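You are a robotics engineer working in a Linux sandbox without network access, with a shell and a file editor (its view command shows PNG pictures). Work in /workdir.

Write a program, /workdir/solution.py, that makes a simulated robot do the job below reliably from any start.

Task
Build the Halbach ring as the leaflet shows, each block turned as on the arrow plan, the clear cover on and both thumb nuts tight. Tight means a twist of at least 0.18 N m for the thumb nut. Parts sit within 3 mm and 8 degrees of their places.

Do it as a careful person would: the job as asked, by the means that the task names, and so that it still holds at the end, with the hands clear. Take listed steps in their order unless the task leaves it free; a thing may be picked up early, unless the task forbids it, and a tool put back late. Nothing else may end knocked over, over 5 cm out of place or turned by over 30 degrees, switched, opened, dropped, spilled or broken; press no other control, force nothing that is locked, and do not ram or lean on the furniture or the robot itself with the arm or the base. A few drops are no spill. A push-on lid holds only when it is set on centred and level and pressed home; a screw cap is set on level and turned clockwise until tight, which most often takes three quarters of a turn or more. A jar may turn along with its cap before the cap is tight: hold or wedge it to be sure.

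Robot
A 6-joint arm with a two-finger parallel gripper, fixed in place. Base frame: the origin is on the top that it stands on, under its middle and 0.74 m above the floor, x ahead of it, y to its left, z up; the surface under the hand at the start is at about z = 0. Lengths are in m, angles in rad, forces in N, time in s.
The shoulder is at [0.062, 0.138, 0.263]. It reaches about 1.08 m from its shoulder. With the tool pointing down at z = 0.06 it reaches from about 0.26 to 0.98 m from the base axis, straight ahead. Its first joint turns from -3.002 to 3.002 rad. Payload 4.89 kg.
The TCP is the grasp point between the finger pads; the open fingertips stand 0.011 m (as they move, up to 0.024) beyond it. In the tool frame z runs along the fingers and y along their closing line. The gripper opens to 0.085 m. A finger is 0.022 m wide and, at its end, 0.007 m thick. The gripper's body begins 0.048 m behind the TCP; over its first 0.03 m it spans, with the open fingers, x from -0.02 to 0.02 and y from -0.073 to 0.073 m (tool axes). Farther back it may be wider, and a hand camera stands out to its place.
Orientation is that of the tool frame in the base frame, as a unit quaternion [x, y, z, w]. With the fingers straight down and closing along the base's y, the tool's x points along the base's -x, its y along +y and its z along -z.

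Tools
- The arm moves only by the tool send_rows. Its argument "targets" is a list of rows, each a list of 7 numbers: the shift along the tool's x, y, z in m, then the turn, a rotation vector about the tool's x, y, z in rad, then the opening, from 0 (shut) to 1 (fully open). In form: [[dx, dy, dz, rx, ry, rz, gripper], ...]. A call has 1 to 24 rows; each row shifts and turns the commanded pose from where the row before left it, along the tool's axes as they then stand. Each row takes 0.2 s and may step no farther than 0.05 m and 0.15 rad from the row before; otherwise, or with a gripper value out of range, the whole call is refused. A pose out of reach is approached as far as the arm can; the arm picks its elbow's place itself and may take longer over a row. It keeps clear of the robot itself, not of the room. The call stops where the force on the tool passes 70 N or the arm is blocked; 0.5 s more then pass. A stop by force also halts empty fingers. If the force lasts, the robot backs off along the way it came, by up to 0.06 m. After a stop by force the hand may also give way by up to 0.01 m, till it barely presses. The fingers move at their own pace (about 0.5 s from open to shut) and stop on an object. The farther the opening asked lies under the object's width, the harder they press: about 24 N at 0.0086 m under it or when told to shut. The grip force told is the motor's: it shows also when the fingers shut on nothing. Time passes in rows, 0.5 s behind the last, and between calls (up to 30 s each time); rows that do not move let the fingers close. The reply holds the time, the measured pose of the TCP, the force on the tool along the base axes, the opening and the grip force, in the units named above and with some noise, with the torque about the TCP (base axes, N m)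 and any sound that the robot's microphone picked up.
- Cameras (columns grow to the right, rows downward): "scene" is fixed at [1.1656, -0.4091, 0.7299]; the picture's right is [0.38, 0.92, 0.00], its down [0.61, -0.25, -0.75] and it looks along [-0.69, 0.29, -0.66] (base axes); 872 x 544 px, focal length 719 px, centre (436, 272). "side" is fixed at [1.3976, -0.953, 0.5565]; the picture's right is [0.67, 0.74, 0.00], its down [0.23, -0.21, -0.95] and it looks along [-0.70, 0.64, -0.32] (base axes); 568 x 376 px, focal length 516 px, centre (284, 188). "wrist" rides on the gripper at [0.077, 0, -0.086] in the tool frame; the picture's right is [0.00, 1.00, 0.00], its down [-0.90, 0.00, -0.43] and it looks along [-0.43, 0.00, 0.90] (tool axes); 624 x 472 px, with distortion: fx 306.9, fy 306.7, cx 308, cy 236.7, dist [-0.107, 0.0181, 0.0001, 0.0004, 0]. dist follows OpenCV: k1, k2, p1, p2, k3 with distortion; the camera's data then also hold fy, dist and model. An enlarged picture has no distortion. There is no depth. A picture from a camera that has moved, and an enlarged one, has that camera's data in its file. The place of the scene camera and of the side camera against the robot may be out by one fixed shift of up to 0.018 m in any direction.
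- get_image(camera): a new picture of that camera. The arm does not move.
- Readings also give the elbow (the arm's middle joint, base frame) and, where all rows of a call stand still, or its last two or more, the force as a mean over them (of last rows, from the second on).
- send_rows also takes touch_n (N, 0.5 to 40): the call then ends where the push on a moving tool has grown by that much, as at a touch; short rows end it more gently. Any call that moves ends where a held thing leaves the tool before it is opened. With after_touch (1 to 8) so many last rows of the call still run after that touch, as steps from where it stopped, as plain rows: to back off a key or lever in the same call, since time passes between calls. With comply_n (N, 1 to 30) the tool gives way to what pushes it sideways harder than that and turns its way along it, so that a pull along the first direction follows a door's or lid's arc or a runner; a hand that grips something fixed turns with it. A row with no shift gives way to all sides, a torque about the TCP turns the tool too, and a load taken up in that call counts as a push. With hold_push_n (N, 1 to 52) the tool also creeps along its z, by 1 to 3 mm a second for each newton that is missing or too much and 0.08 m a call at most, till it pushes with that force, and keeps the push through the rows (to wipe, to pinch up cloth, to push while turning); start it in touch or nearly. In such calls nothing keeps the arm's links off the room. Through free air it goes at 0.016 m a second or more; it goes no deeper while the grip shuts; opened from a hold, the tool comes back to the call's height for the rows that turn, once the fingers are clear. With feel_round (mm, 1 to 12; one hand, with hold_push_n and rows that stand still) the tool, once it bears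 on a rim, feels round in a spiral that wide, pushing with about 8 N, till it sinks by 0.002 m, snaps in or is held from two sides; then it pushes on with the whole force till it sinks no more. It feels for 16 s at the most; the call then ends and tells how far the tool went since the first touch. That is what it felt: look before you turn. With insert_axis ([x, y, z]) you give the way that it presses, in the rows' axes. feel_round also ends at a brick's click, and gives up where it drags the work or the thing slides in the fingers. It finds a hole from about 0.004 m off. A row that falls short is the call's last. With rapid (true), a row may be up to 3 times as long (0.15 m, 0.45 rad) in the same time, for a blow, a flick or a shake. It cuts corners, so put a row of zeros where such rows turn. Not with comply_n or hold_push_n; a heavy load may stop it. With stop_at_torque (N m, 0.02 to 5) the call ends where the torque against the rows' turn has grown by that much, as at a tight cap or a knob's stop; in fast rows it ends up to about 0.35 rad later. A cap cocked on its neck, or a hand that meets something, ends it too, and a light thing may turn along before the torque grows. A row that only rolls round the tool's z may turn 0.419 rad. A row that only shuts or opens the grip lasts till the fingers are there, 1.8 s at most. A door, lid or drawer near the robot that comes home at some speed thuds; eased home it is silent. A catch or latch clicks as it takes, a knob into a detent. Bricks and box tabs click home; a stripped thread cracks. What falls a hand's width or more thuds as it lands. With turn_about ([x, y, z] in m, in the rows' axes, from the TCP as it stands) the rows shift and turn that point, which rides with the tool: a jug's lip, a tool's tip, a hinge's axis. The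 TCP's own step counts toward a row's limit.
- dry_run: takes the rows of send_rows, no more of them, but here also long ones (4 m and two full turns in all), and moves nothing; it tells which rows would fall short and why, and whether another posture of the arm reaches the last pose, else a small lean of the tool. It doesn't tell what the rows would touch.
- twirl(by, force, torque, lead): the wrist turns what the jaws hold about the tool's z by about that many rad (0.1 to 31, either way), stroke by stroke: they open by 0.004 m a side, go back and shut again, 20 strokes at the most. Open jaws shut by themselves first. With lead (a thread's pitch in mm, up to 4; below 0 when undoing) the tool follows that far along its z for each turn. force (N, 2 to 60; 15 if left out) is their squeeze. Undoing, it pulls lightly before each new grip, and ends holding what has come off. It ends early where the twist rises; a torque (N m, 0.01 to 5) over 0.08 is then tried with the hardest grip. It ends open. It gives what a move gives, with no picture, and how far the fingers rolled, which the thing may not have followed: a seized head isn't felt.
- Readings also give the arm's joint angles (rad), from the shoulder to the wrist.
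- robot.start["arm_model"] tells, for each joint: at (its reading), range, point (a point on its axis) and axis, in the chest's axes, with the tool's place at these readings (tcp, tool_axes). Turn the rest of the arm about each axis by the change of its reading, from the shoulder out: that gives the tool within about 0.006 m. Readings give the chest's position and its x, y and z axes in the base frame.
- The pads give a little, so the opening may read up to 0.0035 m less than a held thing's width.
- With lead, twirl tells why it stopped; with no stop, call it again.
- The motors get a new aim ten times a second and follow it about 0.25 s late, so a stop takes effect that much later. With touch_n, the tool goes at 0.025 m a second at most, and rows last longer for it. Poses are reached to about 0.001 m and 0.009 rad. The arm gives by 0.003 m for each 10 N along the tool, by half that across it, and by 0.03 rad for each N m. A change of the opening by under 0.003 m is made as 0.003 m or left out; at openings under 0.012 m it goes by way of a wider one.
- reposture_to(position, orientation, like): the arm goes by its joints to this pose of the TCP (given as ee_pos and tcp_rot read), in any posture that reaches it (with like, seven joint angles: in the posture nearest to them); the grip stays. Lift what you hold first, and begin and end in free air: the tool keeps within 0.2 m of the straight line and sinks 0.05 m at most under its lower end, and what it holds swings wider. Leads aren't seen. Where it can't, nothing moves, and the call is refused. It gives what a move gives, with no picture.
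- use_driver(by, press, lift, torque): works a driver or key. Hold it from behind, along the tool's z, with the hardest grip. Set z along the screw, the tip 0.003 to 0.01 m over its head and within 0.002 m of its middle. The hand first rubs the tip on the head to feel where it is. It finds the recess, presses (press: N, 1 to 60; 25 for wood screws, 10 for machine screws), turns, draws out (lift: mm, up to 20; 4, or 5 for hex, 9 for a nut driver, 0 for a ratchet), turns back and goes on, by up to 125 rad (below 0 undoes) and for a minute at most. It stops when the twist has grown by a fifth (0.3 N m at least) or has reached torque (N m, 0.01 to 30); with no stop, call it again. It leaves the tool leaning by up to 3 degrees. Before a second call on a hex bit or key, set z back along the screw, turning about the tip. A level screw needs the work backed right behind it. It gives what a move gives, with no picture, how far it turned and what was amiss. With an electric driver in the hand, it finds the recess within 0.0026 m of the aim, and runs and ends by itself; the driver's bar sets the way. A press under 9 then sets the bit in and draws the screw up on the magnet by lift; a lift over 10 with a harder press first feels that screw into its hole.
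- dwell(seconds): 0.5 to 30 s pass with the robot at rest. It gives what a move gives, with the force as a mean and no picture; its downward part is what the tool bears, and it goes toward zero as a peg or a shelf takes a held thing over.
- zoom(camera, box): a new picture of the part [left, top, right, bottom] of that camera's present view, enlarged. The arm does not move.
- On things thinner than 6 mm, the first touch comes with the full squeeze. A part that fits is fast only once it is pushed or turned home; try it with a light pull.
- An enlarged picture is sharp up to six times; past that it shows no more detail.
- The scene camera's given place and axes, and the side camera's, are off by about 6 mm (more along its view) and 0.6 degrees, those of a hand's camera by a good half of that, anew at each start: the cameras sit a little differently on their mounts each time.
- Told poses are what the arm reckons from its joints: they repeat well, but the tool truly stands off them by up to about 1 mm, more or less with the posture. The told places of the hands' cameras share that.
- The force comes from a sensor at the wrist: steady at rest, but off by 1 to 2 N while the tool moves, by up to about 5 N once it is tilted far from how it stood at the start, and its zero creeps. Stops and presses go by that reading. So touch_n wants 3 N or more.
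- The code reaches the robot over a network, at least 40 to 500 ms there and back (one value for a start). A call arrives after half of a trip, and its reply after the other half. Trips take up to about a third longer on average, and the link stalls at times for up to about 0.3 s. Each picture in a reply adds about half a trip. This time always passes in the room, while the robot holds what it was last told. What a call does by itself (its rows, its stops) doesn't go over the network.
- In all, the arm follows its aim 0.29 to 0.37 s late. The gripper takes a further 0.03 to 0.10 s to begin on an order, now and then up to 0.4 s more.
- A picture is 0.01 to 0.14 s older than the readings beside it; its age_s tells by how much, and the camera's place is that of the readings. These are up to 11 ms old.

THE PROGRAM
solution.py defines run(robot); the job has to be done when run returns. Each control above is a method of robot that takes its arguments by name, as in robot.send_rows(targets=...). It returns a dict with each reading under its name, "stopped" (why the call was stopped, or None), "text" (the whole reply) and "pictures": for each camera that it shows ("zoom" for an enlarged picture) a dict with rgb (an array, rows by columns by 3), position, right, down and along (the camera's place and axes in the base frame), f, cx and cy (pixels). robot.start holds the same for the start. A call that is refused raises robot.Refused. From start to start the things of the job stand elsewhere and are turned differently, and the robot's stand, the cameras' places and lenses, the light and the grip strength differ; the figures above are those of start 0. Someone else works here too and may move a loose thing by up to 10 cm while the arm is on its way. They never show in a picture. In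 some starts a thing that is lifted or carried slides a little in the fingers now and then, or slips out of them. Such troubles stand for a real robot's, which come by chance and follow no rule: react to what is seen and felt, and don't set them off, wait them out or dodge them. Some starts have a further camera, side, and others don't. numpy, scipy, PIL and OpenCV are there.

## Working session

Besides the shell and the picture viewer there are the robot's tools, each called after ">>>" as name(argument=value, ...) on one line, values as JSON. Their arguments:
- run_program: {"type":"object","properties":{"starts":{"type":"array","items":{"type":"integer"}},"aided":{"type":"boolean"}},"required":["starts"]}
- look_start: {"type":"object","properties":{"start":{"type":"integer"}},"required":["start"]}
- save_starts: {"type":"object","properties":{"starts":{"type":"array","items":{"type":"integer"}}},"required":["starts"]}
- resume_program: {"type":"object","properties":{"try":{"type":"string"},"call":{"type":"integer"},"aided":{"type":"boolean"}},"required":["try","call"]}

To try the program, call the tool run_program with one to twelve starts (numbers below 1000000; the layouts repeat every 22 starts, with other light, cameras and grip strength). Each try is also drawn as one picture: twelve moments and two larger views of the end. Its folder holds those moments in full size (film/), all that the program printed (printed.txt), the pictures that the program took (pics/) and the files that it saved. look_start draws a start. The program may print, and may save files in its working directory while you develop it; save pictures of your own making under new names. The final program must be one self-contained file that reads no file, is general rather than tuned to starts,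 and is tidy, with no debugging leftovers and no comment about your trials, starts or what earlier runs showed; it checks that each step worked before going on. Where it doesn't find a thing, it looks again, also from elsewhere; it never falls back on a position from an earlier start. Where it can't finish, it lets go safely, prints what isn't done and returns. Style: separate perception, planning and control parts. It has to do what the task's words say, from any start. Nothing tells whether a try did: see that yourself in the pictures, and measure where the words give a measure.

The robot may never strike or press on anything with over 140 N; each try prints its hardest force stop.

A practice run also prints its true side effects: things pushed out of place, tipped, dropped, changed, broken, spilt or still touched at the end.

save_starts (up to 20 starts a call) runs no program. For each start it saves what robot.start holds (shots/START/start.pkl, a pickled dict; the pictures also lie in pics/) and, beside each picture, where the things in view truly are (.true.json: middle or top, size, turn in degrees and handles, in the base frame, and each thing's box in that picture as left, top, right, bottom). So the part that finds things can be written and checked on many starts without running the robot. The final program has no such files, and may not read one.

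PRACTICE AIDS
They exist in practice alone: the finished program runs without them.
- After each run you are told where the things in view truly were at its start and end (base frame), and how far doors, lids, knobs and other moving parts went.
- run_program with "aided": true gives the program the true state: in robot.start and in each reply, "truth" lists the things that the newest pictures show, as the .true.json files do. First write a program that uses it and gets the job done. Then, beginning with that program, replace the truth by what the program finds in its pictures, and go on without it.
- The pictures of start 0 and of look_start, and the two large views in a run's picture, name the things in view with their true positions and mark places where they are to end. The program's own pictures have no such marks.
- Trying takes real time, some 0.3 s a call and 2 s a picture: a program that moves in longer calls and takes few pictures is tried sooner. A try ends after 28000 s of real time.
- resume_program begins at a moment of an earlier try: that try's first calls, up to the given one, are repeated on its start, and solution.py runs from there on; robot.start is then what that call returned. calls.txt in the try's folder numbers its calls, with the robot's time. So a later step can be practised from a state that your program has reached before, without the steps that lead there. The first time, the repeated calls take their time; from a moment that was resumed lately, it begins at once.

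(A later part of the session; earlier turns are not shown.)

```bash
cd /workdir && sed -n 1,420p src/b_see.py
```

```text
# ======================================================================================
# Perception
# ======================================================================================

def ramp(values, zero, one):
    return np.clip((values - zero) / (one - zero), 0, 1)


class View:
    """A picture without distortion, its camera's pose, and layers that rate each pixel's colour."""

    def __init__(self, picture, camera, gains=1.0, tool=None):
        self.picture = picture
        self.tool = tool
        self.rgb = (np.asarray(picture["rgb"]) * gains).astype(np.float32)
        self.focal = float(picture["f"])
        self.middle = np.array([picture["cx"], picture["cy"]]) - 0.5
        self.size = np.array(self.rgb.shape[1::-1])
        self.camera = camera

    @property
    def eye(self):
        return self.camera[:3, 3]

    def local(self, points):
        return (points - self.eye) @ self.camera[:3, :3]

    def project(self, points):
        local = self.local(points)
        return local[..., :2] / np.maximum(local[..., 2:], 1e-3) * self.focal + self.middle

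    def shows(self, points, border=0):
        pixels = self.project(points)
        return ((pixels >= border) & (pixels <= self.size - 1 - border)).all(-1)

    def scale(self, point):
        """Pixels per metre at a point."""
        return self.focal / max(self.local(point)[2], 1e-3)

    def on_level(self, pixels, z):
        """Where the pixels' rays meet the level z."""
        flat = (np.asarray(pixels, float) - self.middle) / self.focal
        rays = np.concatenate([flat, np.ones_like(flat[..., :1])], -1) @ self.camera[:3, :3].T
        return self.eye + rays * ((z - self.eye[2]) / np.minimum(rays[..., 2], -1e-3))[..., None]

    def read(self, layer, points, outside=0.0):
        pixels = np.rint(self.project(points))
        inside = np.clip(pixels, 0, self.size - 1)
        index = inside.astype(int)
        return np.where((inside == pixels).all(-1), layer[index[..., 1], index[..., 0]], outside)

    def behind(self, balls):
        """A test for points that lie, in the picture, within the outline of any of the balls."""
        mask = np.zeros(self.rgb.shape[:2], np.uint8)
        for ball in balls:
            if self.local(ball[:3])[2] > 1.5 * ball[3]:
                cv2.circle(mask, np.rint(self.project(ball[:3])).astype(int).tolist(), int(ball[3] * self.scale(ball[:3])) + 1, 1, -1)
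        return lambda points: self.read(mask, points) > 0

    @cached_property
    def smooth(self):
        return cv2.GaussianBlur(self.rgb, (0, 0), 0.7)

    @cached_property
    def logs(self):
        return np.moveaxis(np.log(cv2.GaussianBlur(self.rgb, (0, 0), 0.5) + 6), -1, 0)

    @cached_property
    def red(self):
        r, g, b = self.logs
        return ramp(r - g, 0.08, 0.22) * ramp(b - g, -0.4, -0.25)

    @cached_property
    def blue(self):
        r, g, b = self.logs
        return ramp(b - r, 0.17, 0.32) * ramp(b - g, 0.07, 0.18)

    @cached_property
    def painted(self):
        return np.maximum(self.red, self.blue)

    @cached_property
    def unpainted(self):
        return 1 - self.painted

    @cached_property
    def yellow(self):
        r, g, b = self.logs
        return ramp(g - b, 0.3, 0.55) * ramp(r - g, -0.2, -0.05)

    @cached_property
    def glare(self):
        return np.asarray(self.picture["rgb"])[..., :2].min(-1) > 235

    @cached_property
    def dark(self):
        return ramp(self.logs[1] - np.percentile(self.logs[1, ::4, ::4], 70), -0.2, -0.8)

    @cached_property
    def pale(self):
        return (1 - self.dark) * ramp(np.ptp(self.logs, axis=0), 0.55, 0.3)

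    @cached_property
    def tint(self):
        r, g, b = self.logs
        return cv2.GaussianBlur(b - 0.75 * g - 0.25 * r, (0, 0), 1.2)


def told_camera(picture):
    left, _, right = np.linalg.svd(np.column_stack([picture["right"], picture["down"], picture["along"]]))
    return frame(*(left @ right).T, picture["position"])


def blobs(mask, least=12):
    """The pixels of each connected patch of a mask."""
    count, labels, stats, _ = cv2.connectedComponentsWithStats(mask.astype(np.uint8))
    for label in range(1, count):
        left, top, width, height, area = stats[label]
        if area >= least:
            yield np.argwhere(labels[top:top + height, left:left + width] == label)[:, ::-1] + (left, top)


def climb(rate, pose, steps, axes=np.eye(3), halvings=3):
    """Moves a pose uphill on a rating, in ever finer steps; returns the rating and the pose."""
    changes = grid(*[(0, -step, step) if step else (0,) for step in steps])
    best = 0.0
    for halving in range(halvings):
        for _ in range(8):
            poses = nudged(pose, changes / 2 ** halving, axes)
            ratings = rate(poses)
            choice = ratings.argmax()
            best, pose = ratings[choice], poses[choice]
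            if choice == 0:
                break
    return best, pose


def best_climb(rate, poses, steps, tries=3, axes=np.eye(3)):
    """Climbs from the best few of the poses."""
    if len(poses) == 0:
        return 0.0, None
    poses = np.asarray(poses)
    starts = poses[np.argsort(-rate(poses))[:tries]]
    return max((climb(rate, start, steps, axes) for start in starts), key=lambda found: found[0])


# ---- Edge models: rows of a point, the edge's direction there and the normal of its face ----

def loop_edges(corners, normal, per_side=1):
    """Edge samples round a closed line; without a normal, each sample faces outward."""
    corners = np.asarray(corners, float)
    sides = np.roll(corners, -1, 0) - corners
    shares = (np.arange(per_side) + 1) / (per_side + 1)
    points = (corners[:, None] + shares[:, None] * sides[:, None]).reshape(-1, 3)
    along = np.repeat(unit(sides), per_side, 0)
    normals = np.cross(along, Z) if normal is None else np.broadcast_to(normal, points.shape)
    return np.stack([points, along, normals], 1)


def turned_rows(rows, pose):
    """Model rows (a point, then directions) taken through a pose."""
    out = rows @ pose[:3, :3].T
    out[:, 0] += pose[:3, 3]
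    return out


def base_edges(open_pockets):
    return np.concatenate([
        loop_edges(circle((0, 0), RING_RADIUS, RING_TOP, 64), Z),
        loop_edges(circle((0, 0), RING_BORE, RING_TOP, 16), Z),
        loop_edges(rectangle(STRIPE_MIDDLE, STRIPE_HALF, PLATE_TOP), Z, 14),
        loop_edges(rectangle(PLATE_MIDDLE, PLATE_HALF, PLATE_TOP), Z, 14),
        *[loop_edges(rectangle(POCKETS[index], POCKET_HALF, RING_TOP), Z, 4) for index in open_pockets]])


def block_faces():
    """Frame and half sizes of each face of a block, the top first."""
    for turn in (0 * X, np.pi * X, np.pi / 2 * X, -np.pi / 2 * X, np.pi / 2 * Y, -np.pi / 2 * Y):
        face = rigid(turn=turn)
        half = BLOCK_HALF @ abs(face[:3, :3])
        yield face @ level(z=half[2]), half[:2]


def block_edges():
    sides = [turned_rows(loop_edges(rectangle((0, 0), half), Z, 7), face) for face, half in block_faces()]
    return np.concatenate(sides + [loop_edges(np.c_[ARROW, np.full(len(ARROW), BLOCK_HALF[2])], Z, 4)])


def nut_edges():
    def ring(radius, z, outward, upward):
        edges = loop_edges(circle((0, 0), radius, z, 40 if radius > COLLAR_BORE else 20), None)
        edges[:, 2] = unit(outward * edges[:, 2] + upward * Z)
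        return edges

    rim = NUT_RADIUS - NUT_KNURL
    step = (COLLAR_TOP + NUT_HALF, COLLAR_RADIUS - rim)
    return np.concatenate([
        ring(NUT_BORE, NUT_HALF, 0, 1), ring(rim, NUT_HALF, 0, 1), ring(rim, NUT_HALF, 1, 0),
        ring(rim, COLLAR_TOP, 1, 0), ring(rim, COLLAR_TOP, *step), ring(COLLAR_RADIUS, -NUT_HALF, *step),
        ring(COLLAR_RADIUS, -NUT_HALF, 0, -1), ring(COLLAR_BORE, -NUT_HALF, 0, -1)])


def cover_edges():
    outline = cover_outline(96)[0]
    return np.concatenate([
        loop_edges(outline, None),
        loop_edges(outline[::-1] + COVER_THICK * Z, None),
        loop_edges(circle((0, 0), HUB_RADIUS, HUB_TOP, 32), Z),
        loop_edges(circle((0, 0), HUB_BORE, HUB_TOP, 24), Z),
        *[loop_edges(circle(post, COVER_HOLE, COVER_THICK, 12)[::-1], None) for post in POSTS],
        *[loop_edges(circle(post, COVER_HOLE, 0.0, 12), None) for post in POSTS]])


EDGES = {"block": block_edges(), "nut": nut_edges(), "cover": cover_edges()}


def nearest_edges(view, pixels, normals, reach):
    """How far along its normal a clear edge lies from each pixel; NaN where there is none."""
    offsets = np.arange(-np.ceil(reach) - 1, np.ceil(reach) + 1.1, 0.5)
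    lines = pixels[:, None] + offsets[:, None] * normals[:, None]
    along = normals[:, None, ::-1] * (1, -1)
    profile = sum(cv2.remap(view.smooth, (lines + side * along).astype(np.float32), None, cv2.INTER_CUBIC)
                  for side in (-1.5, 0, 1.5)) / 3
    slope = np.linalg.norm(profile[:, 2:] - profile[:, :-2], axis=2)
    before, here, after = slope[:, :-2], slope[:, 1:-1], slope[:, 2:]
    offsets = offsets[2:-2]
    peaks = (here >= before) & (here > after) & (here > 2.0) & (here > 1.5 * np.percentile(slope, 20, axis=1)[:, None])
    rating = peaks * np.sqrt(here) * np.exp(-(offsets / reach) ** 2)
    pick = np.arange(len(pixels)), rating.argmax(1)
    fine = 0.25 * (before - after)[pick] / np.minimum((before - 2 * here + after)[pick], -1e-6)
    return np.where(rating[pick] > 0, offsets[pick[1]] + fine, np.nan)


def fit_edges(view, edges, pose, spread, reach, axes=np.eye(3), hidden=None):
    """Lays an edge model on the picture; returns the pose and the share of edges that were met.

    `spread` tells how far each shift and turn along the axes is expected to go, and `reach`
    how far from the model the first search looks.
    """
    spread = np.maximum(spread, 1e-7)
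    total = np.zeros(6)
    scale = view.scale(pose[:3, 3])
    finest = max(1.5, 0.0004 * scale)
    share = 0.0
    for search in np.geomspace(max(reach * scale, finest), finest, 4)[[0, 0, 1, 2, 3, 3]]:
        rows = turned_rows(edges, pose)
        used = (unit(view.eye - rows[:, 0]) * rows[:, 2]).sum(1) > 0.05
        used &= view.shows(rows[:, 0], search + 3)
        if hidden is not None:
            used &= ~hidden(rows[:, 0])
        if used.sum() < 15:
            return pose, 0.0
        pixels = view.project(rows[used, 0])
        normals = unit(view.project(rows[used, 0] + 1e-4 * rows[used, 1]) - pixels)[:, ::-1] * (1, -1)
        offsets = nearest_edges(view, pixels, normals, search)
        met = ~np.isnan(offsets)
        points, normals = rows[used, 0][met], normals[met]
        moved = [view.project(points + 1e-5 * axis) for axis in axes.T]
        moved += [view.project(points + 1e-5 * np.cross(axis, points - pose[:3, 3])) for axis in axes.T]
        slopes = np.stack([((there - pixels[met]) * normals).sum(1) / 1e-5 for there in moved], 1)
        change = np.zeros(6)
        for width in search / np.array([1, 2, 3, 4, 4, 4]):
            weights = 1 / (width ** 2 + (offsets[met] - slopes @ change) ** 2) / 4
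            normal_matrix = (slopes.T * weights) @ slopes + np.diag(spread ** -2)
            change = np.linalg.solve(normal_matrix, slopes.T @ (weights * offsets[met]) - total / spread ** 2)
        total += change
        pose = nudged(pose, change, axes)
        share = (abs(offsets[met] - slopes @ change) < finest / 2).sum() / len(offsets)
    return pose, share


# ---- The base and the two boards: flat prints, matched by their colours ----

def on_face(points):
    return carry(board_face(np.eye(4)), points)


BASE_PRINT = [
    ("yellow", patch(STRIPE_MIDDLE, STRIPE_HALF, PLATE_TOP, (16, 4))),
    ("dark", np.r_[circle((0, 0), 0.076, RING_TOP), circle((0, 0), 0.030, RING_TOP, 16)]),
    ("pale", np.r_[grid((-0.106, 0.106), np.linspace(-0.104, 0.082, 12), [PLATE_TOP]),
                   grid((-0.09, -0.075, 0.075, 0.09), (-0.078, -0.066, 0.066, 0.08), [PLATE_TOP])])]
PLAN_PRINT = [
    ("yellow", on_face(patch(PLAN_STRIPE_MIDDLE, PLAN_STRIPE_HALF, 0.0, (20, 4)))),
    ("dark", on_face(np.r_[circle(PLAN_DISC, 0.028), circle(PLAN_DISC, 0.045)])),
    ("painted", on_face(np.concatenate([
        grid((-0.019, 0.019), (-0.019, 0.019), [0]) + (*PLAN_DISC, 0) + spot
        for spot in PLAN_SQUARE_RADIUS * unit(np.c_[POCKETS, np.zeros(8)])]))),
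    ("pale", on_face(np.r_[circle(PLAN_DISC, 0.016, count=16), circle(PLAN_DISC, 0.124, count=40)]))]
LEAFLET_STRIPES = np.array([np.linspace((*left, 0), (*right, 0), 8) for left, right in (
    ((-0.187, 0.168), (-0.102, 0.154)), ((-0.188, 0.034), (-0.103, 0.021)),
    ((-0.054, 0.047), (0.033, 0.032)), ((0.083, 0.017), (0.183, 0.017)))])
LEAFLET_PRINT = [
    ("yellow", on_face(LEAFLET_STRIPES.reshape(-1, 3))),
    ("dark", on_face(np.concatenate([circle(middle, radius, count=14) for radius in (0.014, 0.028)
                                     for middle in ((-0.135, 0.199), (-0.001, 0.078), (0.133, 0.069))]))),
    ("pale", on_face(np.r_[grid((-0.205, -0.072, -0.064, 0.062, 0.205), np.linspace(0.01, 0.25, 12), [0]),
                           grid(np.linspace(0.03, 0.2, 8), (0.278, 0.297), [0])]))]


def rate_print(view, colours, poses):
    shares = [view.read(getattr(view, layer), carry(poses, points)).mean(-1) for layer, points in colours]
    return np.prod(shares, axis=0) ** (1 / len(shares))


def stripe_guesses(view, offset, half_length):
    """Level poses that put the point `offset` of a thing on a yellow stripe in the picture."""
    guesses = []
    for pixels in blobs(cv2.morphologyEx(view.yellow, cv2.MORPH_CLOSE, np.ones((3, 3))) > 0.5):
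        points = view.on_level(pixels, offset[2])[:, :2]
        middle = points.mean(0)
        axes = np.linalg.eigh(np.cov(points.T))[1]
        width, length = np.ptp(points @ axes, axis=0)
        if 0.06 < length < 2.6 * half_length and width < min(0.08, length / 2):
            slack = max(half_length - length / 2, 0) + 0.01
            for slide, side in itertools.product(np.arange(-slack, slack, 0.007), (1, -1)):
                along = side * axes[:, 1]
                stripe = level(*(middle + slide * along), 0, np.arctan2(along[1], along[0]))
                guesses.append(stripe @ level(-offset[0], -offset[1]))
    return guesses


def find_print(view, colours, guesses, tries=3):
    return best_climb(lambda poses: rate_print(view, colours, poses), guesses, (0.005, 0.005, 0, 0, 0, 0.03), tries)


def find_plan(view):
    return find_print(view, PLAN_PRINT, stripe_guesses(view, on_face(np.array([[*PLAN_STRIPE_MIDDLE, 0]]))[0],
                                                       PLAN_STRIPE_HALF[0]))


def find_leaflet(view):
    """Tries each yellow patch in the picture as one of the stripes drawn on the leaflet."""
    patches = sorted(blobs(cv2.morphologyEx(view.yellow, cv2.MORPH_CLOSE, np.ones((3, 3))) > 0.4, 8), key=len)[-16:]
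    yaws = np.arange(72) * np.pi / 36
    guesses = [level(*view.on_level(pixels.mean(0), stripe[2])[:2], 0, yaws) @ level(-stripe[0], -stripe[1])
               for pixels in patches for stripe in on_face(LEAFLET_STRIPES.mean(1))]
    guesses = np.reshape(guesses, (-1, 4, 4))
    facing = ((view.eye - guesses[:, :3, 3]) * board_face(guesses)[:, :3, 2]).sum(1) > 0
    return find_print(view, LEAFLET_PRINT, guesses[facing], tries=6)


def find_base(view, boards):
    guesses = stripe_guesses(view, (*STRIPE_MIDDLE, PLATE_TOP), STRIPE_HALF[0])
    return find_print(view, BASE_PRINT, [pose for pose in guesses if not behind_board(view, boards, pose[:3, 3])])


def grey_gains(view, base):
    """Colour gains under which the base's plate and ring come out grey."""
    points = carry(base, np.concatenate([points for layer, points in BASE_PRINT if layer != "yellow"]))
    colours = np.stack([view.read(view.smooth[..., channel], points) for channel in range(3)], 1)
    colours = colours[(colours.min(1) > 25) & (colours.max(1) < 245)]
    return np.median(colours[:, 1:2] / colours, axis=0) if len(colours) > 10 else np.ones(3)


def behind_board(view, boards, point, margin=0.0):
    """Whether a point lies on a board's face, or the line of sight to it goes through one."""
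    for board, half in boards:
        eye, end = carry(inverse(board_face(board)), np.array([view.eye, point]))
        if abs(end[2]) < margin and abs(end[0]) < half + margin:
            return True
        if eye[2] * end[2] < 0:
            hit = eye + (end - eye) * eye[2] / (eye[2] - end[2])
            if abs(hit[0]) < half + margin and hit[1] < BOARD_LENGTH + margin:
                return True
    return False


def read_plan(view, plan):
    """The arrow's direction in each pocket, and how plainly the least plain one shows."""
    half = grid((0.008, 0.016), (-0.019, -0.016, 0.016, 0.019), [0])
    quarters = np.arange(4) * np.pi / 2
    directions, plainness = [], []
    for spot in PLAN_DISC + PLAN_SQUARE_RADIUS * unit(POCKETS):
        halves = carry(board_face(plan) @ level(*spot, 0, quarters), half)
        rating = view.read(view.red, halves).mean(1) * np.roll(view.read(view.blue, halves).mean(1), 2)
        directions.append(quarters[rating.argmax()])
        plainness.append(np.diff(np.sort(rating))[-1])
    return np.array(directions), min(plainness)


def calibrate(sightings, mount, base):
    """The hand camera's true pose on the tool, from the base as seen with the tool in several poses.

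    Each sighting holds the tool's pose and the base's pose in the camera's frame.
    """
    marks = np.r_[circle((0, 0), RING_RADIUS, RING_TOP, 8), rectangle(STRIPE_MIDDLE, STRIPE_HALF, PLATE_TOP)]

    def bearings(pose):
        points = carry(pose, marks)
        return (points[:, :2] / points[:, 2:]).ravel()

    def solution(values):
        return nudged(mount, values[:6]), nudged(base, [*values[6:8], 0, 0, 0, values[8]])

    def misfit(values):
        new_mount, new_base = solution(values)
        misses = [bearings(inverse(tool @ new_mount) @ new_base) - bearings(seen) for tool, seen in sightings]
        return np.r_[np.concatenate(misses) / 0.002, values[:3] / 0.005, values[3:6] / 0.008]

    result = least_squares(misfit, np.zeros(9), loss="soft_l1", x_scale=0.001)
    return (*solution(result.x), 0.002 * np.median(abs(result.fun[:-6])))


# ---- Blocks and nuts: solids, matched by the colours of their skin ----

@dataclass
class Solid:
    """Skin samples (point and normal, area, colour layer) and the ways in which a part can rest."""
    rows: np.ndarray
    areas: np.ndarray
    colours: np.ndarray
    layers: tuple
    mask: str
    rests: list
    shiny: bool = False


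def block_solid():
    rows, areas, colours = [], [], []
```

```bash
cd /workdir && sed -n 420,653p src/b_see.py
```

```text
    rows, areas, colours = [], [], []
    for index, (face, half) in enumerate(block_faces()):
        points = carry(face, patch((0, 0), half, 0.0, (10, 10) if index == 0 else (6, 6)))
        arrow = [index == 0 and cv2.pointPolygonTest(ARROW.astype(np.float32), tuple(point[:2]), False) > 0
                 for point in points]
        rows.append(np.stack([points, np.broadcast_to(face[:3, 2], points.shape)], 1))
        areas.append(np.full(len(points), 4 * half.prod() / len(points)))
        colours.append(np.where(arrow, 2, points[:, 0] < 0))
    rests = [level(z=np.linalg.norm(face[:3, 3]), yaw=np.arange(24) * np.pi / 12) @ rigid(turn=-turn_of(face))
             for face, _ in block_faces()]
    return Solid(*map(np.concatenate, (rows, areas, colours)), ("red", "blue", "unpainted"), "painted", rests)


def nut_solid():
    profile = np.array([(NUT_BORE, NUT_HALF), (NUT_RADIUS, NUT_HALF), (NUT_RADIUS, COLLAR_TOP), (COLLAR_RADIUS, COLLAR_TOP),
                        (COLLAR_RADIUS, -NUT_HALF), (COLLAR_BORE, -NUT_HALF)])
    rows, areas = [], []
    around_axis = circle((0, 0), 1, count=20)
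    for start, side in zip(profile, np.diff(profile, axis=0)):
        length = np.linalg.norm(side)
        count = round(length / 0.003)
        for radius, z in start + np.outer((np.arange(count) + 0.5) / count, side):
            rows.append(np.stack([radius * around_axis + z * Z, (side[0] * Z - side[1] * around_axis) / length], 1))
            areas.append(np.full(len(around_axis), 2 * np.pi * radius * length / count / len(around_axis)))
    rests = [level(z=[NUT_HALF]), level(z=[NUT_HALF]) @ DOWN,
             level(z=NUT_RADIUS, yaw=np.arange(24) * np.pi / 12) @ rigid(turn=np.pi / 2 * X)]
    areas = np.concatenate(areas)
    return Solid(np.concatenate(rows), areas, np.zeros(len(areas), int), ("yellow",), "yellow", rests, True)


SOLIDS = {"block": block_solid(), "nut": nut_solid()}


def rate_skin(view, solid, poses, hidden=None):
    """For each pose: the area in pixels that has the right colour, and the area whose colour can be told."""
    points = carry(poses, solid.rows[:, 0])
    sight = view.eye - points
    facing = (solid.rows[:, 1] @ np.swapaxes(poses[..., :3, :3], -1, -2) * sight).sum(-1)
    areas = solid.areas * np.maximum(facing, 0) * view.focal ** 2 / np.maximum(view.local(points)[..., 2], 1e-3) ** 3
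    if hidden is not None:
        areas = areas * ~hidden(points)
    right = np.zeros(areas.shape)
    for index, layer in enumerate(solid.layers):
        right[..., solid.colours == index] = view.read(getattr(view, layer), points[..., solid.colours == index, :])
    if solid.shiny:
        areas = areas * np.maximum(right, 1 - 0.8 * view.read(view.glare, points))
    return (areas * right).sum(-1), areas.sum(-1)


def skin_rating(view, solid, hidden=None):
    """A rating that grows with the area a pose explains and falls with the area it gets wrong."""
    def rate(poses):
        right, shown = rate_skin(view, solid, poses, hidden)
        return 2 * right - shown
    return rate


def skin_share(view, kind, pose, hidden):
    right, shown = rate_skin(view, SOLIDS[kind], pose, hidden)
    return right / max(shown, 1e-6)


def below(heights):
    """A test for points that are sunk into the ground."""
    return lambda points: points[..., 2] < heights(points) - 0.001


def wipe(mask, view, points):
    """Clears the outline of a set of points from a mask."""
    if (view.local(points)[:, 2] > 0.01).all():
        outline = cv2.convexHull(view.project(points).astype(np.float32))
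        cv2.fillConvexPoly(mask, np.rint(outline).astype(np.int32), 0)


def outline_of(part):
    return carry(part.pose, 1.15 * EDGES[part.kind][:, 0])


def resting_matches(view, kind, pixel, bench):
    """For each way to rest, the pose that explains the colours round a pixel best; the best of them first."""
    solid = SOLIDS[kind]
    buried = below(bench.ground)
    rate = skin_rating(view, solid, buried)
    spots = np.array([view.on_level(pixel, height) for height in (0.015, 0.035, 0.06)])
    floors = np.unique(bench.ground(spots[:, None] + patch((0, 0), (0.02, 0.02), counts=(4, 4))))
    if floors.max() > 0:
        floors = np.union1d(floors, [PLATE_TOP])
    offsets = level(*grid((-0.004, 0, 0.004), (-0.004, 0, 0.004)).T)
    found = []
    for (index, rest), floor in itertools.product(enumerate(solid.rests), floors):
        spot = view.on_level(pixel, floor + rest[0, 2, 3])
        poses = (level(*spot[:2], floor) @ offsets[:, None] @ rest).reshape(-1, 4, 4)
        rating, pose = best_climb(rate, poses, (0.002, 0.002, 0, 0, 0, 0.1 * (len(rest) > 1)), tries=1)
        found.append((rating * (1.0 if index == 0 else 0.85), pose))
        if kind == "block" and index == floors.max() == 0 and skin_share(view, kind, pose, buried) > 0.9:
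            break
    return [pose for _, pose in sorted(found, key=lambda match: -match[0])]


def find_solids(view, kind, bench, known, within):
    """The blocks or nuts that show, but for the known ones; `within` tells whether a place is worth a look."""
    mask = (getattr(view, SOLIDS[kind].mask) > 0.5).astype(np.uint8)
    for part in known:
        if part.kind == kind:
            wipe(mask, view, outline_of(part))
    if kind == "nut":
        wipe(mask, view, carry(bench.base, rectangle(STRIPE_MIDDLE, np.add(STRIPE_HALF, 0.003), PLATE_TOP)))
    parts = []
    for pixels in sorted(blobs(cv2.morphologyEx(mask, cv2.MORPH_CLOSE, np.ones((5, 5)))), key=len, reverse=True):
        spot = view.on_level(pixels.mean(0), 0.012)
        size = 0.02 * view.scale(spot)
        too_big = len(pixels) > 12 * size ** 2 or kind == "nut" and np.linalg.norm(np.ptp(pixels, axis=0)) > 5 * size
        if too_big or not within(spot) or behind_board(view, bench.board_list(), spot, 0.01):
            continue
        blob = np.zeros(mask.shape, np.float32)
        blob[pixels[:, 1], pixels[:, 0]] = 1
        for _ in range(3):
            if (blob * mask).sum() < 0.35 * size ** 2:
                break
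            pixel = cv2.minMaxLoc(cv2.GaussianBlur(blob * mask, (0, 0), 0.4 * size))[3]
            pose = resting_matches(view, kind, pixel, bench)[0]
            part = Part(kind, pose, np.linalg.norm(pose[:3, 3] - view.eye))
            wipe(mask, view, outline_of(part))
            crowded = view.read(blob * mask, circle(pose[:2, 3], 0.024, pose[2, 3])).mean()
            if skin_share(view, kind, pose, below(bench.ground)) > 0.62 and crowded < (0.1 if kind == "nut" else 0.5):
                parts.append(part)
    return parts


# ---- The cover: a faint blue tint inside its outline ----

def rate_rim(view, inner, outer):
    """Share of the pairs of points where the inner one is a little bluer and about as bright."""
    tint, light = (np.nan_to_num(view.read(layer, inner, np.nan) - view.read(layer, outer, np.nan))
                   for layer in (view.tint, view.logs[1]))
    return (ramp(tint, 0.01, 0.04) * ramp(tint, 0.22, 0.14) * ramp(light, -0.6, -0.35)).mean(-1)


def rate_cover(view, poses, band):
    points, outward = cover_outline()
    points = points + COVER_THICK / 2 * Z
    return rate_rim(view, carry(poses, points - band * outward), carry(poses, points + band * outward))


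def find_cover(view, bench, within):
    """The cover, where it lies level on the table or on the base, or None."""
    stride = max(4, int(0.012 * view.focal / view.eye[2]))
    spots = view.on_level(grid(*[np.arange(0, size, stride) for size in view.size]), COVER_THICK)
    spots = spots[within(spots)]
    rating = rate_rim(view, *(spots[:, None] + circle((0, 0), radius, count=16) for radius in (0.06, 0.115)))
    found = []
    while len(found) < 6 and len(rating) and rating.max() > 0.25:
        spot = spots[rating.argmax()]
        rating[np.linalg.norm(spots - spot, axis=1) < 0.06] = 0
        if behind_board(view, bench.board_list(), spot):
            continue
        near_base = bench.cover_lifted and np.linalg.norm(spot[:2] - bench.base[:2, 3]) < 0.16
        for height in (0.0, POST_TOP) if near_base else (0.0,):
            middle = view.on_level(view.project(spot), height)
            x, y, yaw = grid(*[np.arange(-2, 3) * 0.012] * 2, np.arange(12) * np.pi / 12).T
            pose = best_climb(lambda poses: rate_cover(view, poses, 0.012), level(middle[0] + x, middle[1] + y, height, yaw),
                              (0.005, 0.005, 0, 0, 0, 0.08), tries=1)[1]
            band = max(0.003, 2.5 / view.scale(middle))
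            found.append(climb(lambda poses: rate_cover(view, poses, band), pose, (0.003, 0.003, 0, 0, 0, 0.04)))
    rating, pose = max(found, key=lambda match: match[0], default=(0.0, None))
    return Part("cover", pose, np.linalg.norm(pose[:3, 3] - view.eye)) if rating > 0.55 else None


# ---- Close measurements ----

ON_TABLE = (0.003, 0.003, 0.0002, 0.002, 0.002, 0.1)
ANYHOW = (0.003, 0.003, 0.003, 0.1, 0.1, 0.1)
IN_HAND = {"block": (0.003, 0.0005, 0.003, 0.01, 0.1, 0.02), "nut": (0.003, 0.0005, 0.003, 0.01, 0.05, 0.0),
           "cover": (0.003, 0.0005, 0.003, 0.02, 0.1, 0.1)}


def look_alikes(kind, pose):
    """The poses that a part's colours alone do not tell apart: a nut may be either way up."""
    return [pose, pose @ DOWN] if kind == "nut" else [pose]


def measure_loose(view, part, bench):
    """A closer fit of a part that was found in the picture, and the share of its edges that were met."""
    buried = below(bench.ground)

    def fit(start, spread, reach):
        pose, share = fit_edges(view, EDGES[part.kind], start, spread, reach, hidden=buried)
        colours = 1.0 if part.kind == "cover" else skin_share(view, part.kind, pose, buried)
        return share + 0.5 * colours - 0.15 * (spread is ANYHOW), pose, share

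    fits = [fit(start, ON_TABLE, 0.002) for start in look_alikes(part.kind, part.pose)]
    if max(share for _, _, share in fits) < 0.7:
        starts = look_alikes(part.kind, part.pose)
        if part.kind != "cover":
            for match in resting_matches(view, part.kind, view.project(part.pose[:3, 3]), bench)[:4]:
                starts += look_alikes(part.kind, match)
        fits += [fit(start, spread, 0.004) for start in starts for spread in (ON_TABLE, ANYHOW)]
    _, pose, share = max(fits, key=lambda found: found[0])
    return Part(part.kind, pose, np.linalg.norm(pose[:3, 3] - view.eye)), share


def measure_held(view, held, hidden):
    """Where a part sits in the tool's frame, and the share of its edges that were met."""
    axes = view.tool[:3, :3]
    expected = view.tool @ held.pose
    is_cover = held.kind == "cover"

    def fit(pose):
        return fit_edges(view, EDGES[held.kind], pose, IN_HAND[held.kind], 0.0015, axes, hidden if is_cover else None)

    fits = [fit(start) for start in look_alikes(held.kind, expected)]
    if max(share for _, share in fits) < 0.7:
        shifts = np.arange(-3, 4) * 0.003
        turns = np.arange(-3, 4) * 0.1
        rate = (lambda poses: rate_cover(view, poses, 0.0025)) if is_cover else skin_rating(view, SOLIDS[held.kind])
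        poses = nudged(expected, grid(shifts, [0], shifts, [0], turns, turns[1:-1] / 2 if is_cover else [0]), axes)
        for start in (expected, *poses[np.argsort(-rate(poses))[:3]]):
            match = climb(rate, start, (0.002, 0, 0.002, 0, 0.05, 0.02 * is_cover), axes)[1]
            fits += [fit(pose) for pose in look_alikes(held.kind, match)]
    pose, share = max(fits, key=lambda found: found[1])
    return inverse(view.tool) @ pose, share


def measure_seated(view, kind, seat, base, hidden):
    """Where a part stands that should be in a seat, and whether it shows there at all."""
    buried = below(lambda points: base_height(base, points))
    spread = (0.001, 0.001, 0.003, 0.03, 0.03, 0.03 * (kind != "nut"))
    pose, share = fit_edges(view, EDGES[kind], seat, spread, 0.002, hidden=lambda points: buried(points) | hidden(points))
    if kind == "cover":
        return pose, share > 0.3 and rate_cover(view, pose, 0.003) > 0.35
    top = HULLS[kind][:, 2].max() - 1e-4
    colours = skin_share(view, kind, pose, lambda points: hidden(points) | (carry(inverse(pose), points)[..., 2] < top))
    return pose, share > 0.3 and colours > 0.75 or kind == "nut" and share > 0.55
```

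```bash
cd /workdir && cat src/c_plan.py
```

```text
# ======================================================================================
# Planning
# ======================================================================================

# The arm: where its first axis stands, its link lengths, and how far its last joint may roll.
ARM_AXIS, SHOULDER_HEIGHT = np.array([0.06, 0.0]), 0.263
UPPER_ARM, FOREARM, WRIST_SIDE, WRIST_LINK, TOOL_LENGTH = 0.425, 0.392, 0.134, 0.100, 0.242
ROLL_LIMIT, FULL_GAP = 2.92, 0.085
POLE, POLE_RADIUS = np.array([-0.085, -0.175]), 0.03
STANDOFF, CRUISE_HEIGHT, SURVEY_HEIGHT = 0.075, 0.105, 0.31


@dataclass
class Handling:
    """How a kind of part is taken and fitted."""
    width: float        # between the pads
    top: float          # over the part's own origin
    depth: float        # of the fingertips under the top
    play: float         # by which the open fingers are wider
    yaws: np.ndarray    # of the grips that suit it
    hover: float        # over the seat, while both are measured
    entry: float        # over the seat, where it first meets the base
    lean: float         # of the tool at the seat, at most


HANDLING = {
    "block": Handling(2 * BLOCK_HALF[0], BLOCK_HALF[2], 0.012, 0.014, np.arange(4) * np.pi / 2, 0.056, 0.016, 0.3),
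    "nut": Handling(2 * NUT_RADIUS, NUT_HALF, 0.0115, 0.014, np.arange(16) * np.pi / 8, 0.03, 0.007, 0.1),
    "cover": Handling(2 * HUB_RADIUS, HUB_TOP, 0.0185, 0.018, np.arange(12) * np.pi / 6, 0.03, 0.012, 0.25)}
RELEASE_PLAY, HOME_TOLERANCE = 0.009, 0.004


def tip_reach(gap):
    """How far the fingertips stand beyond the tool's centre point."""
    return 0.024 - 0.013 * (gap / FULL_GAP) ** 2


def hand_balls(gap):
    """Balls (x, y, z, radius) that enclose the gripper and its camera, in the tool's frame."""
    tip = tip_reach(gap)
    finger = [(x, gap / 2 + 0.0035, tip - back, 0.004) for x in (-0.0075, 0, 0.0075) for back in (0.0035, 0.012, 0.021)]
    finger += [(0, gap / 2 + 0.006, tip - 0.032, 0.012), (0, gap / 2 + 0.014, tip - 0.05, 0.016),
               (0, gap / 4 + 0.032, -0.048, 0.019), (0, 0.05, -0.072, 0.021)]
    body = [(0, 0, z, 0.046) for z in (-0.095, -0.13, -0.165, -0.2)]
    body += [(0.081, 0, -0.098, 0.028), (0.055, 0, -0.115, 0.02), (-0.05, 0, -0.112, 0.032)]
    return np.r_[finger, np.multiply(finger, (1, -1, 1, 1)), body]


@dataclass
class Posture:
    """The arm for each of a stack of tool poses; `ease` is how far it keeps from its own body and its limits."""
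    ease: np.ndarray
    roll: np.ndarray
    balls: np.ndarray


def posture(tools):
    along = tools[..., :3, 2]
    wrist = tools[..., :3, 3] - TOOL_LENGTH * along
    flat = wrist[..., :2] - ARM_AXIS
    swing = np.arctan2(flat[..., 1], flat[..., 0]) - np.arcsin(np.minimum(WRIST_SIDE / np.linalg.norm(flat, axis=-1), 1))
    out = np.stack([np.cos(swing), np.sin(swing), np.zeros_like(swing)], -1)
    left = np.cross(Z, out)
    link = unit(np.cross(along, left))
    corner = wrist - WRIST_LINK * link
    fore_end = corner - WRIST_SIDE * left
    shoulder = np.r_[ARM_AXIS, SHOULDER_HEIGHT]
    radius, height = ((fore_end - shoulder) * out).sum(-1), fore_end[..., 2] - SHOULDER_HEIGHT
    stretch = np.hypot(radius, height)
    rise = np.arctan2(height, radius) + np.arccos(np.clip(
        (UPPER_ARM ** 2 + stretch ** 2 - FOREARM ** 2) / (2 * UPPER_ARM * stretch), -1, 1))
    elbow = shoulder + UPPER_ARM * (np.cos(rise)[..., None] * out + np.sin(rise)[..., None] * Z)
    roll = np.arctan2((np.cross(tools[..., :3, 0], link) * along).sum(-1), -(tools[..., :3, 0] * link).sum(-1))
    limbs = [(wrist, corner, 3, 0.055), (corner + 0.02 * left, fore_end - 0.01 * left, 4, 0.055),
             (fore_end, elbow, 9, 0.052), (elbow, elbow + WRIST_SIDE * left, 3, 0.066),
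             (shoulder + WRIST_SIDE * left, elbow + WRIST_SIDE * left, 7, 0.06)]
    balls = np.stack([np.concatenate([start + share * (end - start), np.full_like(start[..., :1], size)], -1)
                      for start, end, count, size in limbs for share in np.linspace(0, 1, count)], -2)
    from_pole = (np.linalg.norm(balls[..., :2] - POLE, axis=-1) - balls[..., 3]).min(-1) - POLE_RADIUS
    ease = np.min([from_pole, radius - 0.07, stretch - 0.153, 0.81 - stretch], axis=0)
    possible = (abs(swing) < 2.8) & (abs(roll) < ROLL_LIMIT) & (along[..., 2] < -0.45)
    return Posture(np.where(possible, ease, -1.0), roll, balls)


@dataclass
class Prism:
    """An obstacle: a box whose upright edges are rounded, kept at a distance by a margin."""
    pose: np.ndarray
    half: tuple
    rounding: float = 0.0
    margin: float = 0.002

    def distance(self, points):
        beyond = abs((points - self.pose[:3, 3]) @ self.pose[:3, :3]) - self.half
        sides = beyond[..., :2] + self.rounding
        side = np.linalg.norm(np.maximum(sides, 0), axis=-1) + np.minimum(sides.max(-1), 0) - self.rounding
        top = beyond[..., 2]
        return np.hypot(np.maximum(side, 0), np.maximum(top, 0)) + np.minimum(np.maximum(side, top), 0) - self.margin


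def cylinder(pose, radius, bottom, top):
    return Prism(pose @ level(z=(bottom + top) / 2), (radius, radius, (top - bottom) / 2), radius)


STAND = [Prism(level(0.015, -0.042, 0.085), (0.135, 0.173, 0.017), margin=0.004),
         cylinder(level(*ARM_AXIS), 0.085, 0, 0.34), cylinder(level(*POLE), POLE_RADIUS + 0.01, 0, 1.2)]


def part_prisms(part):
    if part.kind == "block":
        return [Prism(part.pose, BLOCK_HALF)]
    if part.kind == "nut":
        return [cylinder(part.pose, NUT_RADIUS, -NUT_HALF, NUT_HALF)]
    sheet = part.pose @ level(z=COVER_THICK / 2)
    return [cylinder(part.pose, COVER_RADIUS, 0, COVER_THICK), cylinder(part.pose, HUB_RADIUS, 0, HUB_TOP),
            Prism(sheet, (POSTS[1, 0] + COVER_EAR, 0.045, COVER_THICK / 2), 0.03)]


class World(Bench):
    """The map, with what the planner adds to it: the room that is left, and where it has failed."""

    def __init__(self):
        super().__init__()
        self.known_ground = []
        self.failures = []

    def open_seats(self, kind):
        """The indices and poses of the seats still to be filled, once for each turn that fits."""
        yaws = {"block": [0.0], "cover": [0.0, np.pi], "nut": np.arange(16) * np.pi / 8}[kind]
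        ways = [(index, yaw) for index in self.missing(kind) for yaw in yaws]
        return [index for index, _ in ways], np.array([self.seat(kind, index) @ level(yaw=yaw) for index, yaw in ways])

    def doubt(self, part):
        """How often taking a part has failed at the place where this one was seen."""
        return sum(across(part.pose, pose) < 0.03 for pose in self.failures)

    def has_lead(self, kind):
        return any(part.kind == kind and self.doubt(part) < 2 for part in self.loose)

    def obstacles(self, ignore=None):
        prisms = []
        for board, half in self.board_list():
            prisms += [Prism(board_face(board) @ level(0, BOARD_LENGTH / 2, -0.07), (half, BOARD_LENGTH / 2, 0.07), margin=0.007),
                       Prism(board @ level(0, 0.32, 0.6), (0.45, 0.1, 0.6))]
        if self.base is not None:
            prisms += [Prism(self.base @ level(*PLATE_MIDDLE), (*PLATE_HALF, PLATE_TOP), margin=0.001),
                       Prism(self.base, (RING_RADIUS, RING_RADIUS, RING_TOP), RING_RADIUS, 0.001)]
            if ("cover", 0) not in self.done:
                prisms += [cylinder(self.base @ level(*post), POST_RADIUS, 0, STUD_TOP) for post in POSTS]
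        for part in self.loose + self.built():
            if part is not ignore:
                prisms += part_prisms(part)
        return prisms

    def clearance(self, tools, gap, held=None, ignore=None):
        """The least distance to anything for each tool pose; below zero where the arm cannot be there."""
        arm = posture(tools)
        balls = hand_balls(gap)
        if held is not None:
            balls = np.r_[balls, np.pad(carry(held.pose, HULLS[held.kind]), ((0, 0), (0, 1)))]
        points = carry(tools, balls[:, :3])
        least = np.minimum(arm.ease, 0.05)
        lowest = (points[..., 2] - balls[:, 3]).min(-1)
        least = np.where(lowest < 0.001, np.minimum(least, lowest - 0.001), least)
        for prism in STAND + self.obstacles(ignore):
            if prism.distance(tools[..., :3, 3]).min() < 0.3:
                least = np.minimum(least, (prism.distance(points) - balls[:, 3]).min(-1))
        for prism in self.obstacles()[:2 * len(self.boards)]:
            least = np.minimum(least, (prism.distance(arm.balls[..., :3]) - arm.balls[..., 3]).min(-1))
        return least

    def free_spots(self, kind, near, ignore=None):
        """Places on the table, among those where things have stood, with room all round for a part."""
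        room = 0.125 if kind == "cover" else 0.055
        spots = grid(*[np.arange(-0.6, 0.6, 0.025)] * 2, [0.003]) + (*near[:2], 0)
        reach = np.linalg.norm(spots[:, :2] - ARM_AXIS, axis=1)
        spots = spots[(reach > 0.34) & (Delaunay(self.known_ground).find_simplex(spots[:, :2]) >= 0)]
        tools = level(*spots.T) @ DOWN
        spots = spots[posture(tools @ level(yaw=-posture(tools).roll)).ease > 0.04]
        space = np.min([prism.distance(spots) for prism in self.obstacles(ignore)], axis=0)
        cost = np.linalg.norm(spots - near, axis=1) + 6 * np.maximum(room + 0.02 - space, 0)
        return [spots[index, :2] for index in np.argsort(cost) if space[index] > room - 0.012]


def lean_and_yaw(tool):
    """Splits a tool's orientation into a lean (a level rotation vector) and a turn about the vertical."""
    lean = unit(np.cross(-Z, tool[:3, 2])) * np.arccos(np.clip(-tool[2, 2], -1, 1))
    return lean, yaw_of(rigid(turn=-lean) @ tool)


def sweep(start, goal, extra_turn=0.0, bulge=0.0, step=0.022):
    """Tool poses from one pose to another, on a line or on a bow."""
    (lean, yaw), (end_lean, end_yaw) = lean_and_yaw(start), lean_and_yaw(goal)
    turn = wrapped(end_yaw - yaw) + extra_turn
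    shift = goal[:3, 3] - start[:3, 3]
    length = max(np.linalg.norm(shift) + 1.6 * abs(bulge), 0.31 * np.hypot(turn, np.linalg.norm(end_lean - lean)), 1e-6)
    shares = np.linspace(0, 1, int(np.ceil(length / step)) + 1)[1:, None]
    tools = rigid(turn=lean + shares * (end_lean - lean)) @ level(yaw=yaw + shares[:, 0] * turn) @ DOWN
    tools[:, :3, 3] = start[:3, 3] + shares * shift + bulge * np.sin(np.pi * shares) * unit(np.cross(Z, shift))
    return tools


def plan_routes(world, start, goal, gap, held=None):
    """Ways clear of everything to a goal, the shortest first; each is three legs of tool poses."""
    def staged(tool, height, radius, righted):
        flat = tool[:2, 3] - ARM_AXIS
        push = unit(flat) * max(radius - np.linalg.norm(flat), 0)
        return nudged(tool, [*push, max(height - tool[2, 3], 0), *(-righted * lean_and_yaw(tool)[0])])

    ends = world.clearance(np.array([start, goal]), gap, held)
    lowest = max(min(start[2, 3], goal[2, 3]), CRUISE_HEIGHT)
    ways = itertools.product((lowest, lowest + 0.025, lowest + 0.06, 0.22, SURVEY_HEIGHT + 0.02), (0, 0.36, 0.45),
                             (0, 0.08, -0.08, 0.17, -0.17), (0, 1))
    best_margin, best, tried = -0.004, [], set()
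    for height, radius, bulge, righted in sorted(ways, key=lambda way: np.abs(np.subtract(way, (lowest, 0, 0, 0))) @ (1, 0.2, 0.6, 0.01)):
        first, last = staged(start, height, radius, righted), staged(goal, height, radius, righted)
        key = (bulge, *np.round(np.r_[first[:3, 3], last[:3, 3], first[2, 2] / 2, last[2, 2] / 2], 2))
        if key in tried:
            continue
        tried.add(key)
        for extra_turn in (0, 2 * np.pi, -2 * np.pi):
            legs = [sweep(start, first), sweep(first, last, extra_turn, bulge), sweep(last, goal)]
            tools = np.concatenate([[start], *legs])
            if abs(np.diff(posture(tools).roll)).max() > 1:
                continue
            from_ends = np.linalg.norm(tools[:, None, :3, 3] - (start[:3, 3], goal[:3, 3]), axis=-1)
            needed = np.minimum(0.01, (ends - 0.001 + 0.1 * np.maximum(from_ends - 0.04, 0)).min(1))
            margin = (world.clearance(tools, gap, held) - needed).min()
            if margin >= 0:
                yield legs
            elif margin > best_margin:
                best_margin, best = margin, [legs]
    yield from best


def effort(start, tools):
    """A rough measure of the way from a tool pose to each of several."""
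    roll = abs(posture(tools).roll - posture(start).roll)
    return np.maximum(np.linalg.norm(tools[..., :3, 3] - start[:3, 3], axis=-1), 0.3 * roll) + 0.02 * roll


def tightness(clearances):
    """The cost of passing close to things."""
    return 60 * np.maximum(0.015 - clearances, 0)


def plan_look(world, start, point, height, gap):
    """A tool pose at a height from which the hand camera has a point in the free part of its picture."""
    yaw, ahead, aside = grid(np.arange(16) * np.pi / 8, (0.0, 0.25), (0.0, 0.35, -0.35)).T
    drop = height + 0.086 - point[2]
    tools = level(*point[:2], height, yaw) @ level((0.33 + ahead) * drop - 0.077, aside * drop) @ DOWN
    room = world.clearance(tools, gap)
    cost = effort(start, tools) + tightness(room) + 1.5 * (ahead + abs(aside))
    cost += 0.5 * (posture(tools).ease < 0.04)
    return tools[np.where(room > 0.004, cost, np.inf).argmin()] if room.max() > 0.004 else None


@dataclass
class Grasp:
    """A tool pose round a part; with `rest`, the part is only to be set down anew in that attitude."""
    tool: np.ndarray
    width: float
    gap: float
    rest: np.ndarray = None
    turns_left: int = 0

    @property
    def hover(self):
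        return self.tool @ level(z=-STANDOFF)


def approach_room(world, tools, gap, part):
    steps = tools[:, None] @ level(z=-np.array([0, 0.012, 0.025, 0.05, STANDOFF]))
    return world.clearance(steps, gap, ignore=part).min(1)


def rate_seatings(world, kind, grips, ignore=None):
    """For each open seat and each grip: the tool's pose at the seat and the cost of working there."""
    indices, seats = world.open_seats(kind)
    tools = seats[:, None] @ grips
    way = HANDLING[kind]
    room = world.clearance(raised(tools, 0.006), way.width + RELEASE_PLAY, ignore=ignore)
    cost = tightness(room) + np.where(room < 0, np.inf, 0)
    for part in world.loose:
        if part is not ignore and world.on_base(part):
            cost[across(seats, part.pose) < (0.12 if kind == "cover" else 0.028)] = np.inf
    if kind == "nut":
        to_ring = unit(world.base[:2, 3] - tools[..., :2, 3])
        cost += 0.3 * posture(tools).roll - 0.4 * (tools[..., :2, 0] * to_ring).sum(-1)
    return indices, seats, tools, cost


def choose_seat(world, start, held):
    """The index and pose of the open seat that a held part reaches best, or None."""
    indices, seats, tools, cost = rate_seatings(world, held.kind, inverse(held.pose)[None])
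    cost = (cost + 0.5 * effort(start, tools))[:, 0]
    return (indices[cost.argmin()], seats[cost.argmin()]) if np.isfinite(cost.min()) else None


def direct_grasps(world, start, part):
    """Grasps from straight above in which a part can go right to a seat, the best first."""
    if part.pose[2, 2] < np.cos(0.35):
        return []
    way = HANDLING[part.kind]
    grips = level(z=way.top - way.depth + tip_reach(way.width), yaw=way.yaws) @ DOWN
    tools = part.pose @ grips
    gap = way.width + way.play
    room = approach_room(world, tools, gap, part)
    _, _, ends, end_cost = rate_seatings(world, part.kind, grips, part)
    onward = 0.1 * abs(posture(ends).roll - posture(tools).roll) + end_cost
    cost = effort(start, tools) + tightness(room) + onward.min(0)
    if part.kind == "cover":
        cost += 2 * abs(np.cos(way.yaws))
    return [Grasp(tools[index], way.width, gap) for index in np.argsort(cost) if room[index] > 0 and np.isfinite(cost[index])]


def pinches(part):
    """Closing lines across a part: the direction, the width and the points that the pads can bear on."""
    axes = part.pose[:3, :3].T
    if part.kind == "block":
        for index in np.flatnonzero(abs(axes[:, 2]) < 0.5):
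            spans = [[0] if axis == index else np.linspace(-0.85, 0.85, 6) * BLOCK_HALF[axis] for axis in range(3)]
            for side in (1, -1):
                yield side * axes[index], 2 * BLOCK_HALF[index], carry(part.pose, grid(*spans))
        return
    way = HANDLING[part.kind]
    line = carry(part.pose, grid([0], [0], way.top - np.linspace(0.0005, way.depth, 12)))
    if tilt_of(part.pose) < 0.35:
        directions = level(yaw=np.arange(12) * np.pi / 6)[:, :3, 0] @ axes
    else:
        directions = np.outer((1, -1), unit(np.cross(axes[2], Z)))
    for direction in directions:
        yield direction, way.width, line


def leaning_grips(part):
    """Tool poses at any lean whose pads cover a good share of a part, with the width and that share."""
    for closing, width, bearing in pinches(part):
        down = unit(closing * closing[2] - Z)
        upright = frame(np.cross(closing, down), closing, down, bearing.mean(0))
        x, z, lean = grid(np.arange(-3, 4) * 0.004, np.arange(-1, 4) * 0.003, np.arange(-5, 6) * 0.18).T
        tools = upright @ level(x, 0, z) @ rigid(turn=lean[:, None] * Y) @ level(z=-tip_reach(width))
        local = carry(inverse(tools), bearing)
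        shares = ((abs(local[..., 0]) < 0.0105) & (local[..., 2] < tip_reach(width) - 0.001)).mean(1)
        shares -= 8 * abs(local[..., 0].mean(1))
        yield tools[shares > 0.3], width, shares[shares > 0.3]


def rest_poses(kind):
    """The attitudes in which a part may be set down, each with the number of turns that it then still needs."""
    if kind == "cover":
        return [(np.eye(4), 0)]
    upright, upside_down, *sides = (poses[0] for poses in SOLIDS[kind].rests)
    if kind == "nut":
        sides = sides[0] @ level(yaw=np.arange(12) * np.pi / 6)
    return [(upright, 0), *[(side, 1) for side in sides], (upside_down, 2)]


def standing(part):
    """The pose of a part if it stands upright on the table."""
    return level(*part.pose[:2, 3], 0, yaw_of(part.pose)) @ rest_poses(part.kind)[0][0]


def shifting_grasps(world, start, part):
    """Grasps by which a part that lies badly can be set down upright in the open, the best first."""
    options = []
    for tools, width, shares in leaning_grips(part):
        gap = width + 0.012
        balls = hand_balls(width)
        grips = inverse(part.pose) @ tools
        room = approach_room(world, tools, gap, part) if len(tools) else np.zeros(0)
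        for rest, turns_left in rest_poses(part.kind):
            ends = rest @ grips
            lowest = (carry(ends, balls[:, :3])[..., 2] - balls[:, 3]).min(1)
            cost = 5 * turns_left + tightness(room) + 0.3 * effort(start, tools) - 2 * shares + 100 * np.maximum(0.004 - lowest, 0)
            cost += 0.5 * (tilt_of(tools) ** 2 + tilt_of(ends) ** 2) + 10 * np.maximum(0.04 - posture(tools).ease, 0)
            usable = np.flatnonzero((room > 0) & (lowest > 0.002) & (ends[:, 2, 2] < -0.55))
            kept = []
            for index in usable[np.argsort(cost[usable])]:
                if all(tools[index, :3, 2] @ tools[other, :3, 2] < 0.999 for other in kept):
                    kept.append(index)
                    options.append((cost[index], Grasp(tools[index], width, gap, rest, turns_left)))
    return [grasp for _, grasp in sorted(options, key=lambda option: option[0])]


def set_down_poses(world, start, held, rest, gap):
    """Tool poses that set a held part down in an attitude at free places, the nearest first."""
    for spot in world.free_spots(held.kind, (start @ held.pose)[:3, 3])[:120:3]:
        tools = level(*spot, 0, np.arange(24) * np.pi / 12) @ rest @ inverse(held.pose)
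        room = np.min([approach_room(world, tools, gap, None), world.clearance(raised(tools, STANDOFF), gap, held),
                       world.clearance(raised(tools, 0.003), gap, held)], axis=0)
        usable = np.flatnonzero((room > 0.004) & (posture(tools).ease > 0.04))
        yield from tools[usable[np.argsort((effort(start, tools) + tightness(room))[usable])][::3]]


def plan_set_downs(world, start, held, rests, gap):
    """Tool poses that set a held part down; first those after which the next grasp takes it further."""
    for rest, turns_left in rests:
        if (rest @ inverse(held.pose))[2, 2] > -0.5:
            continue
        poorer = []
        for tool in itertools.islice(set_down_poses(world, start, held, rest, gap), 24):
            grasps = (shifting_grasps if turns_left else direct_grasps)(world, tool, Part(held.kind, tool @ held.pose))
            if any(grasp.turns_left < max(turns_left, 1) for grasp in grasps):
                yield tool
            else:
                poorer.append(tool)
        yield from poorer


def plan_strokes(world, nut, roll):
    """The clear range of the wrist's roll over a nut, nearest to a roll: the tool's pose at its start, and its width."""
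    way = HANDLING["nut"]
    grip = nut @ level(z=way.top - way.depth + tip_reach(way.width)) @ DOWN
    rolls = np.arange(-ROLL_LIMIT + 0.1, ROLL_LIMIT - 0.1, 0.1)
    tools = grip @ level(yaw=rolls - posture(grip).roll)
    clear = np.r_[False, world.clearance(tools, way.width + RELEASE_PLAY) > 0, False]
    ranges = np.flatnonzero(np.diff(clear)).reshape(-1, 2) - (0, 1)
    if len(ranges) == 0:
        return None, 0.0
    first, last = min(ranges, key=lambda ends: abs(np.clip(roll, *rolls[ends]) - roll))
    return tools[first], rolls[last] - rolls[first]
```

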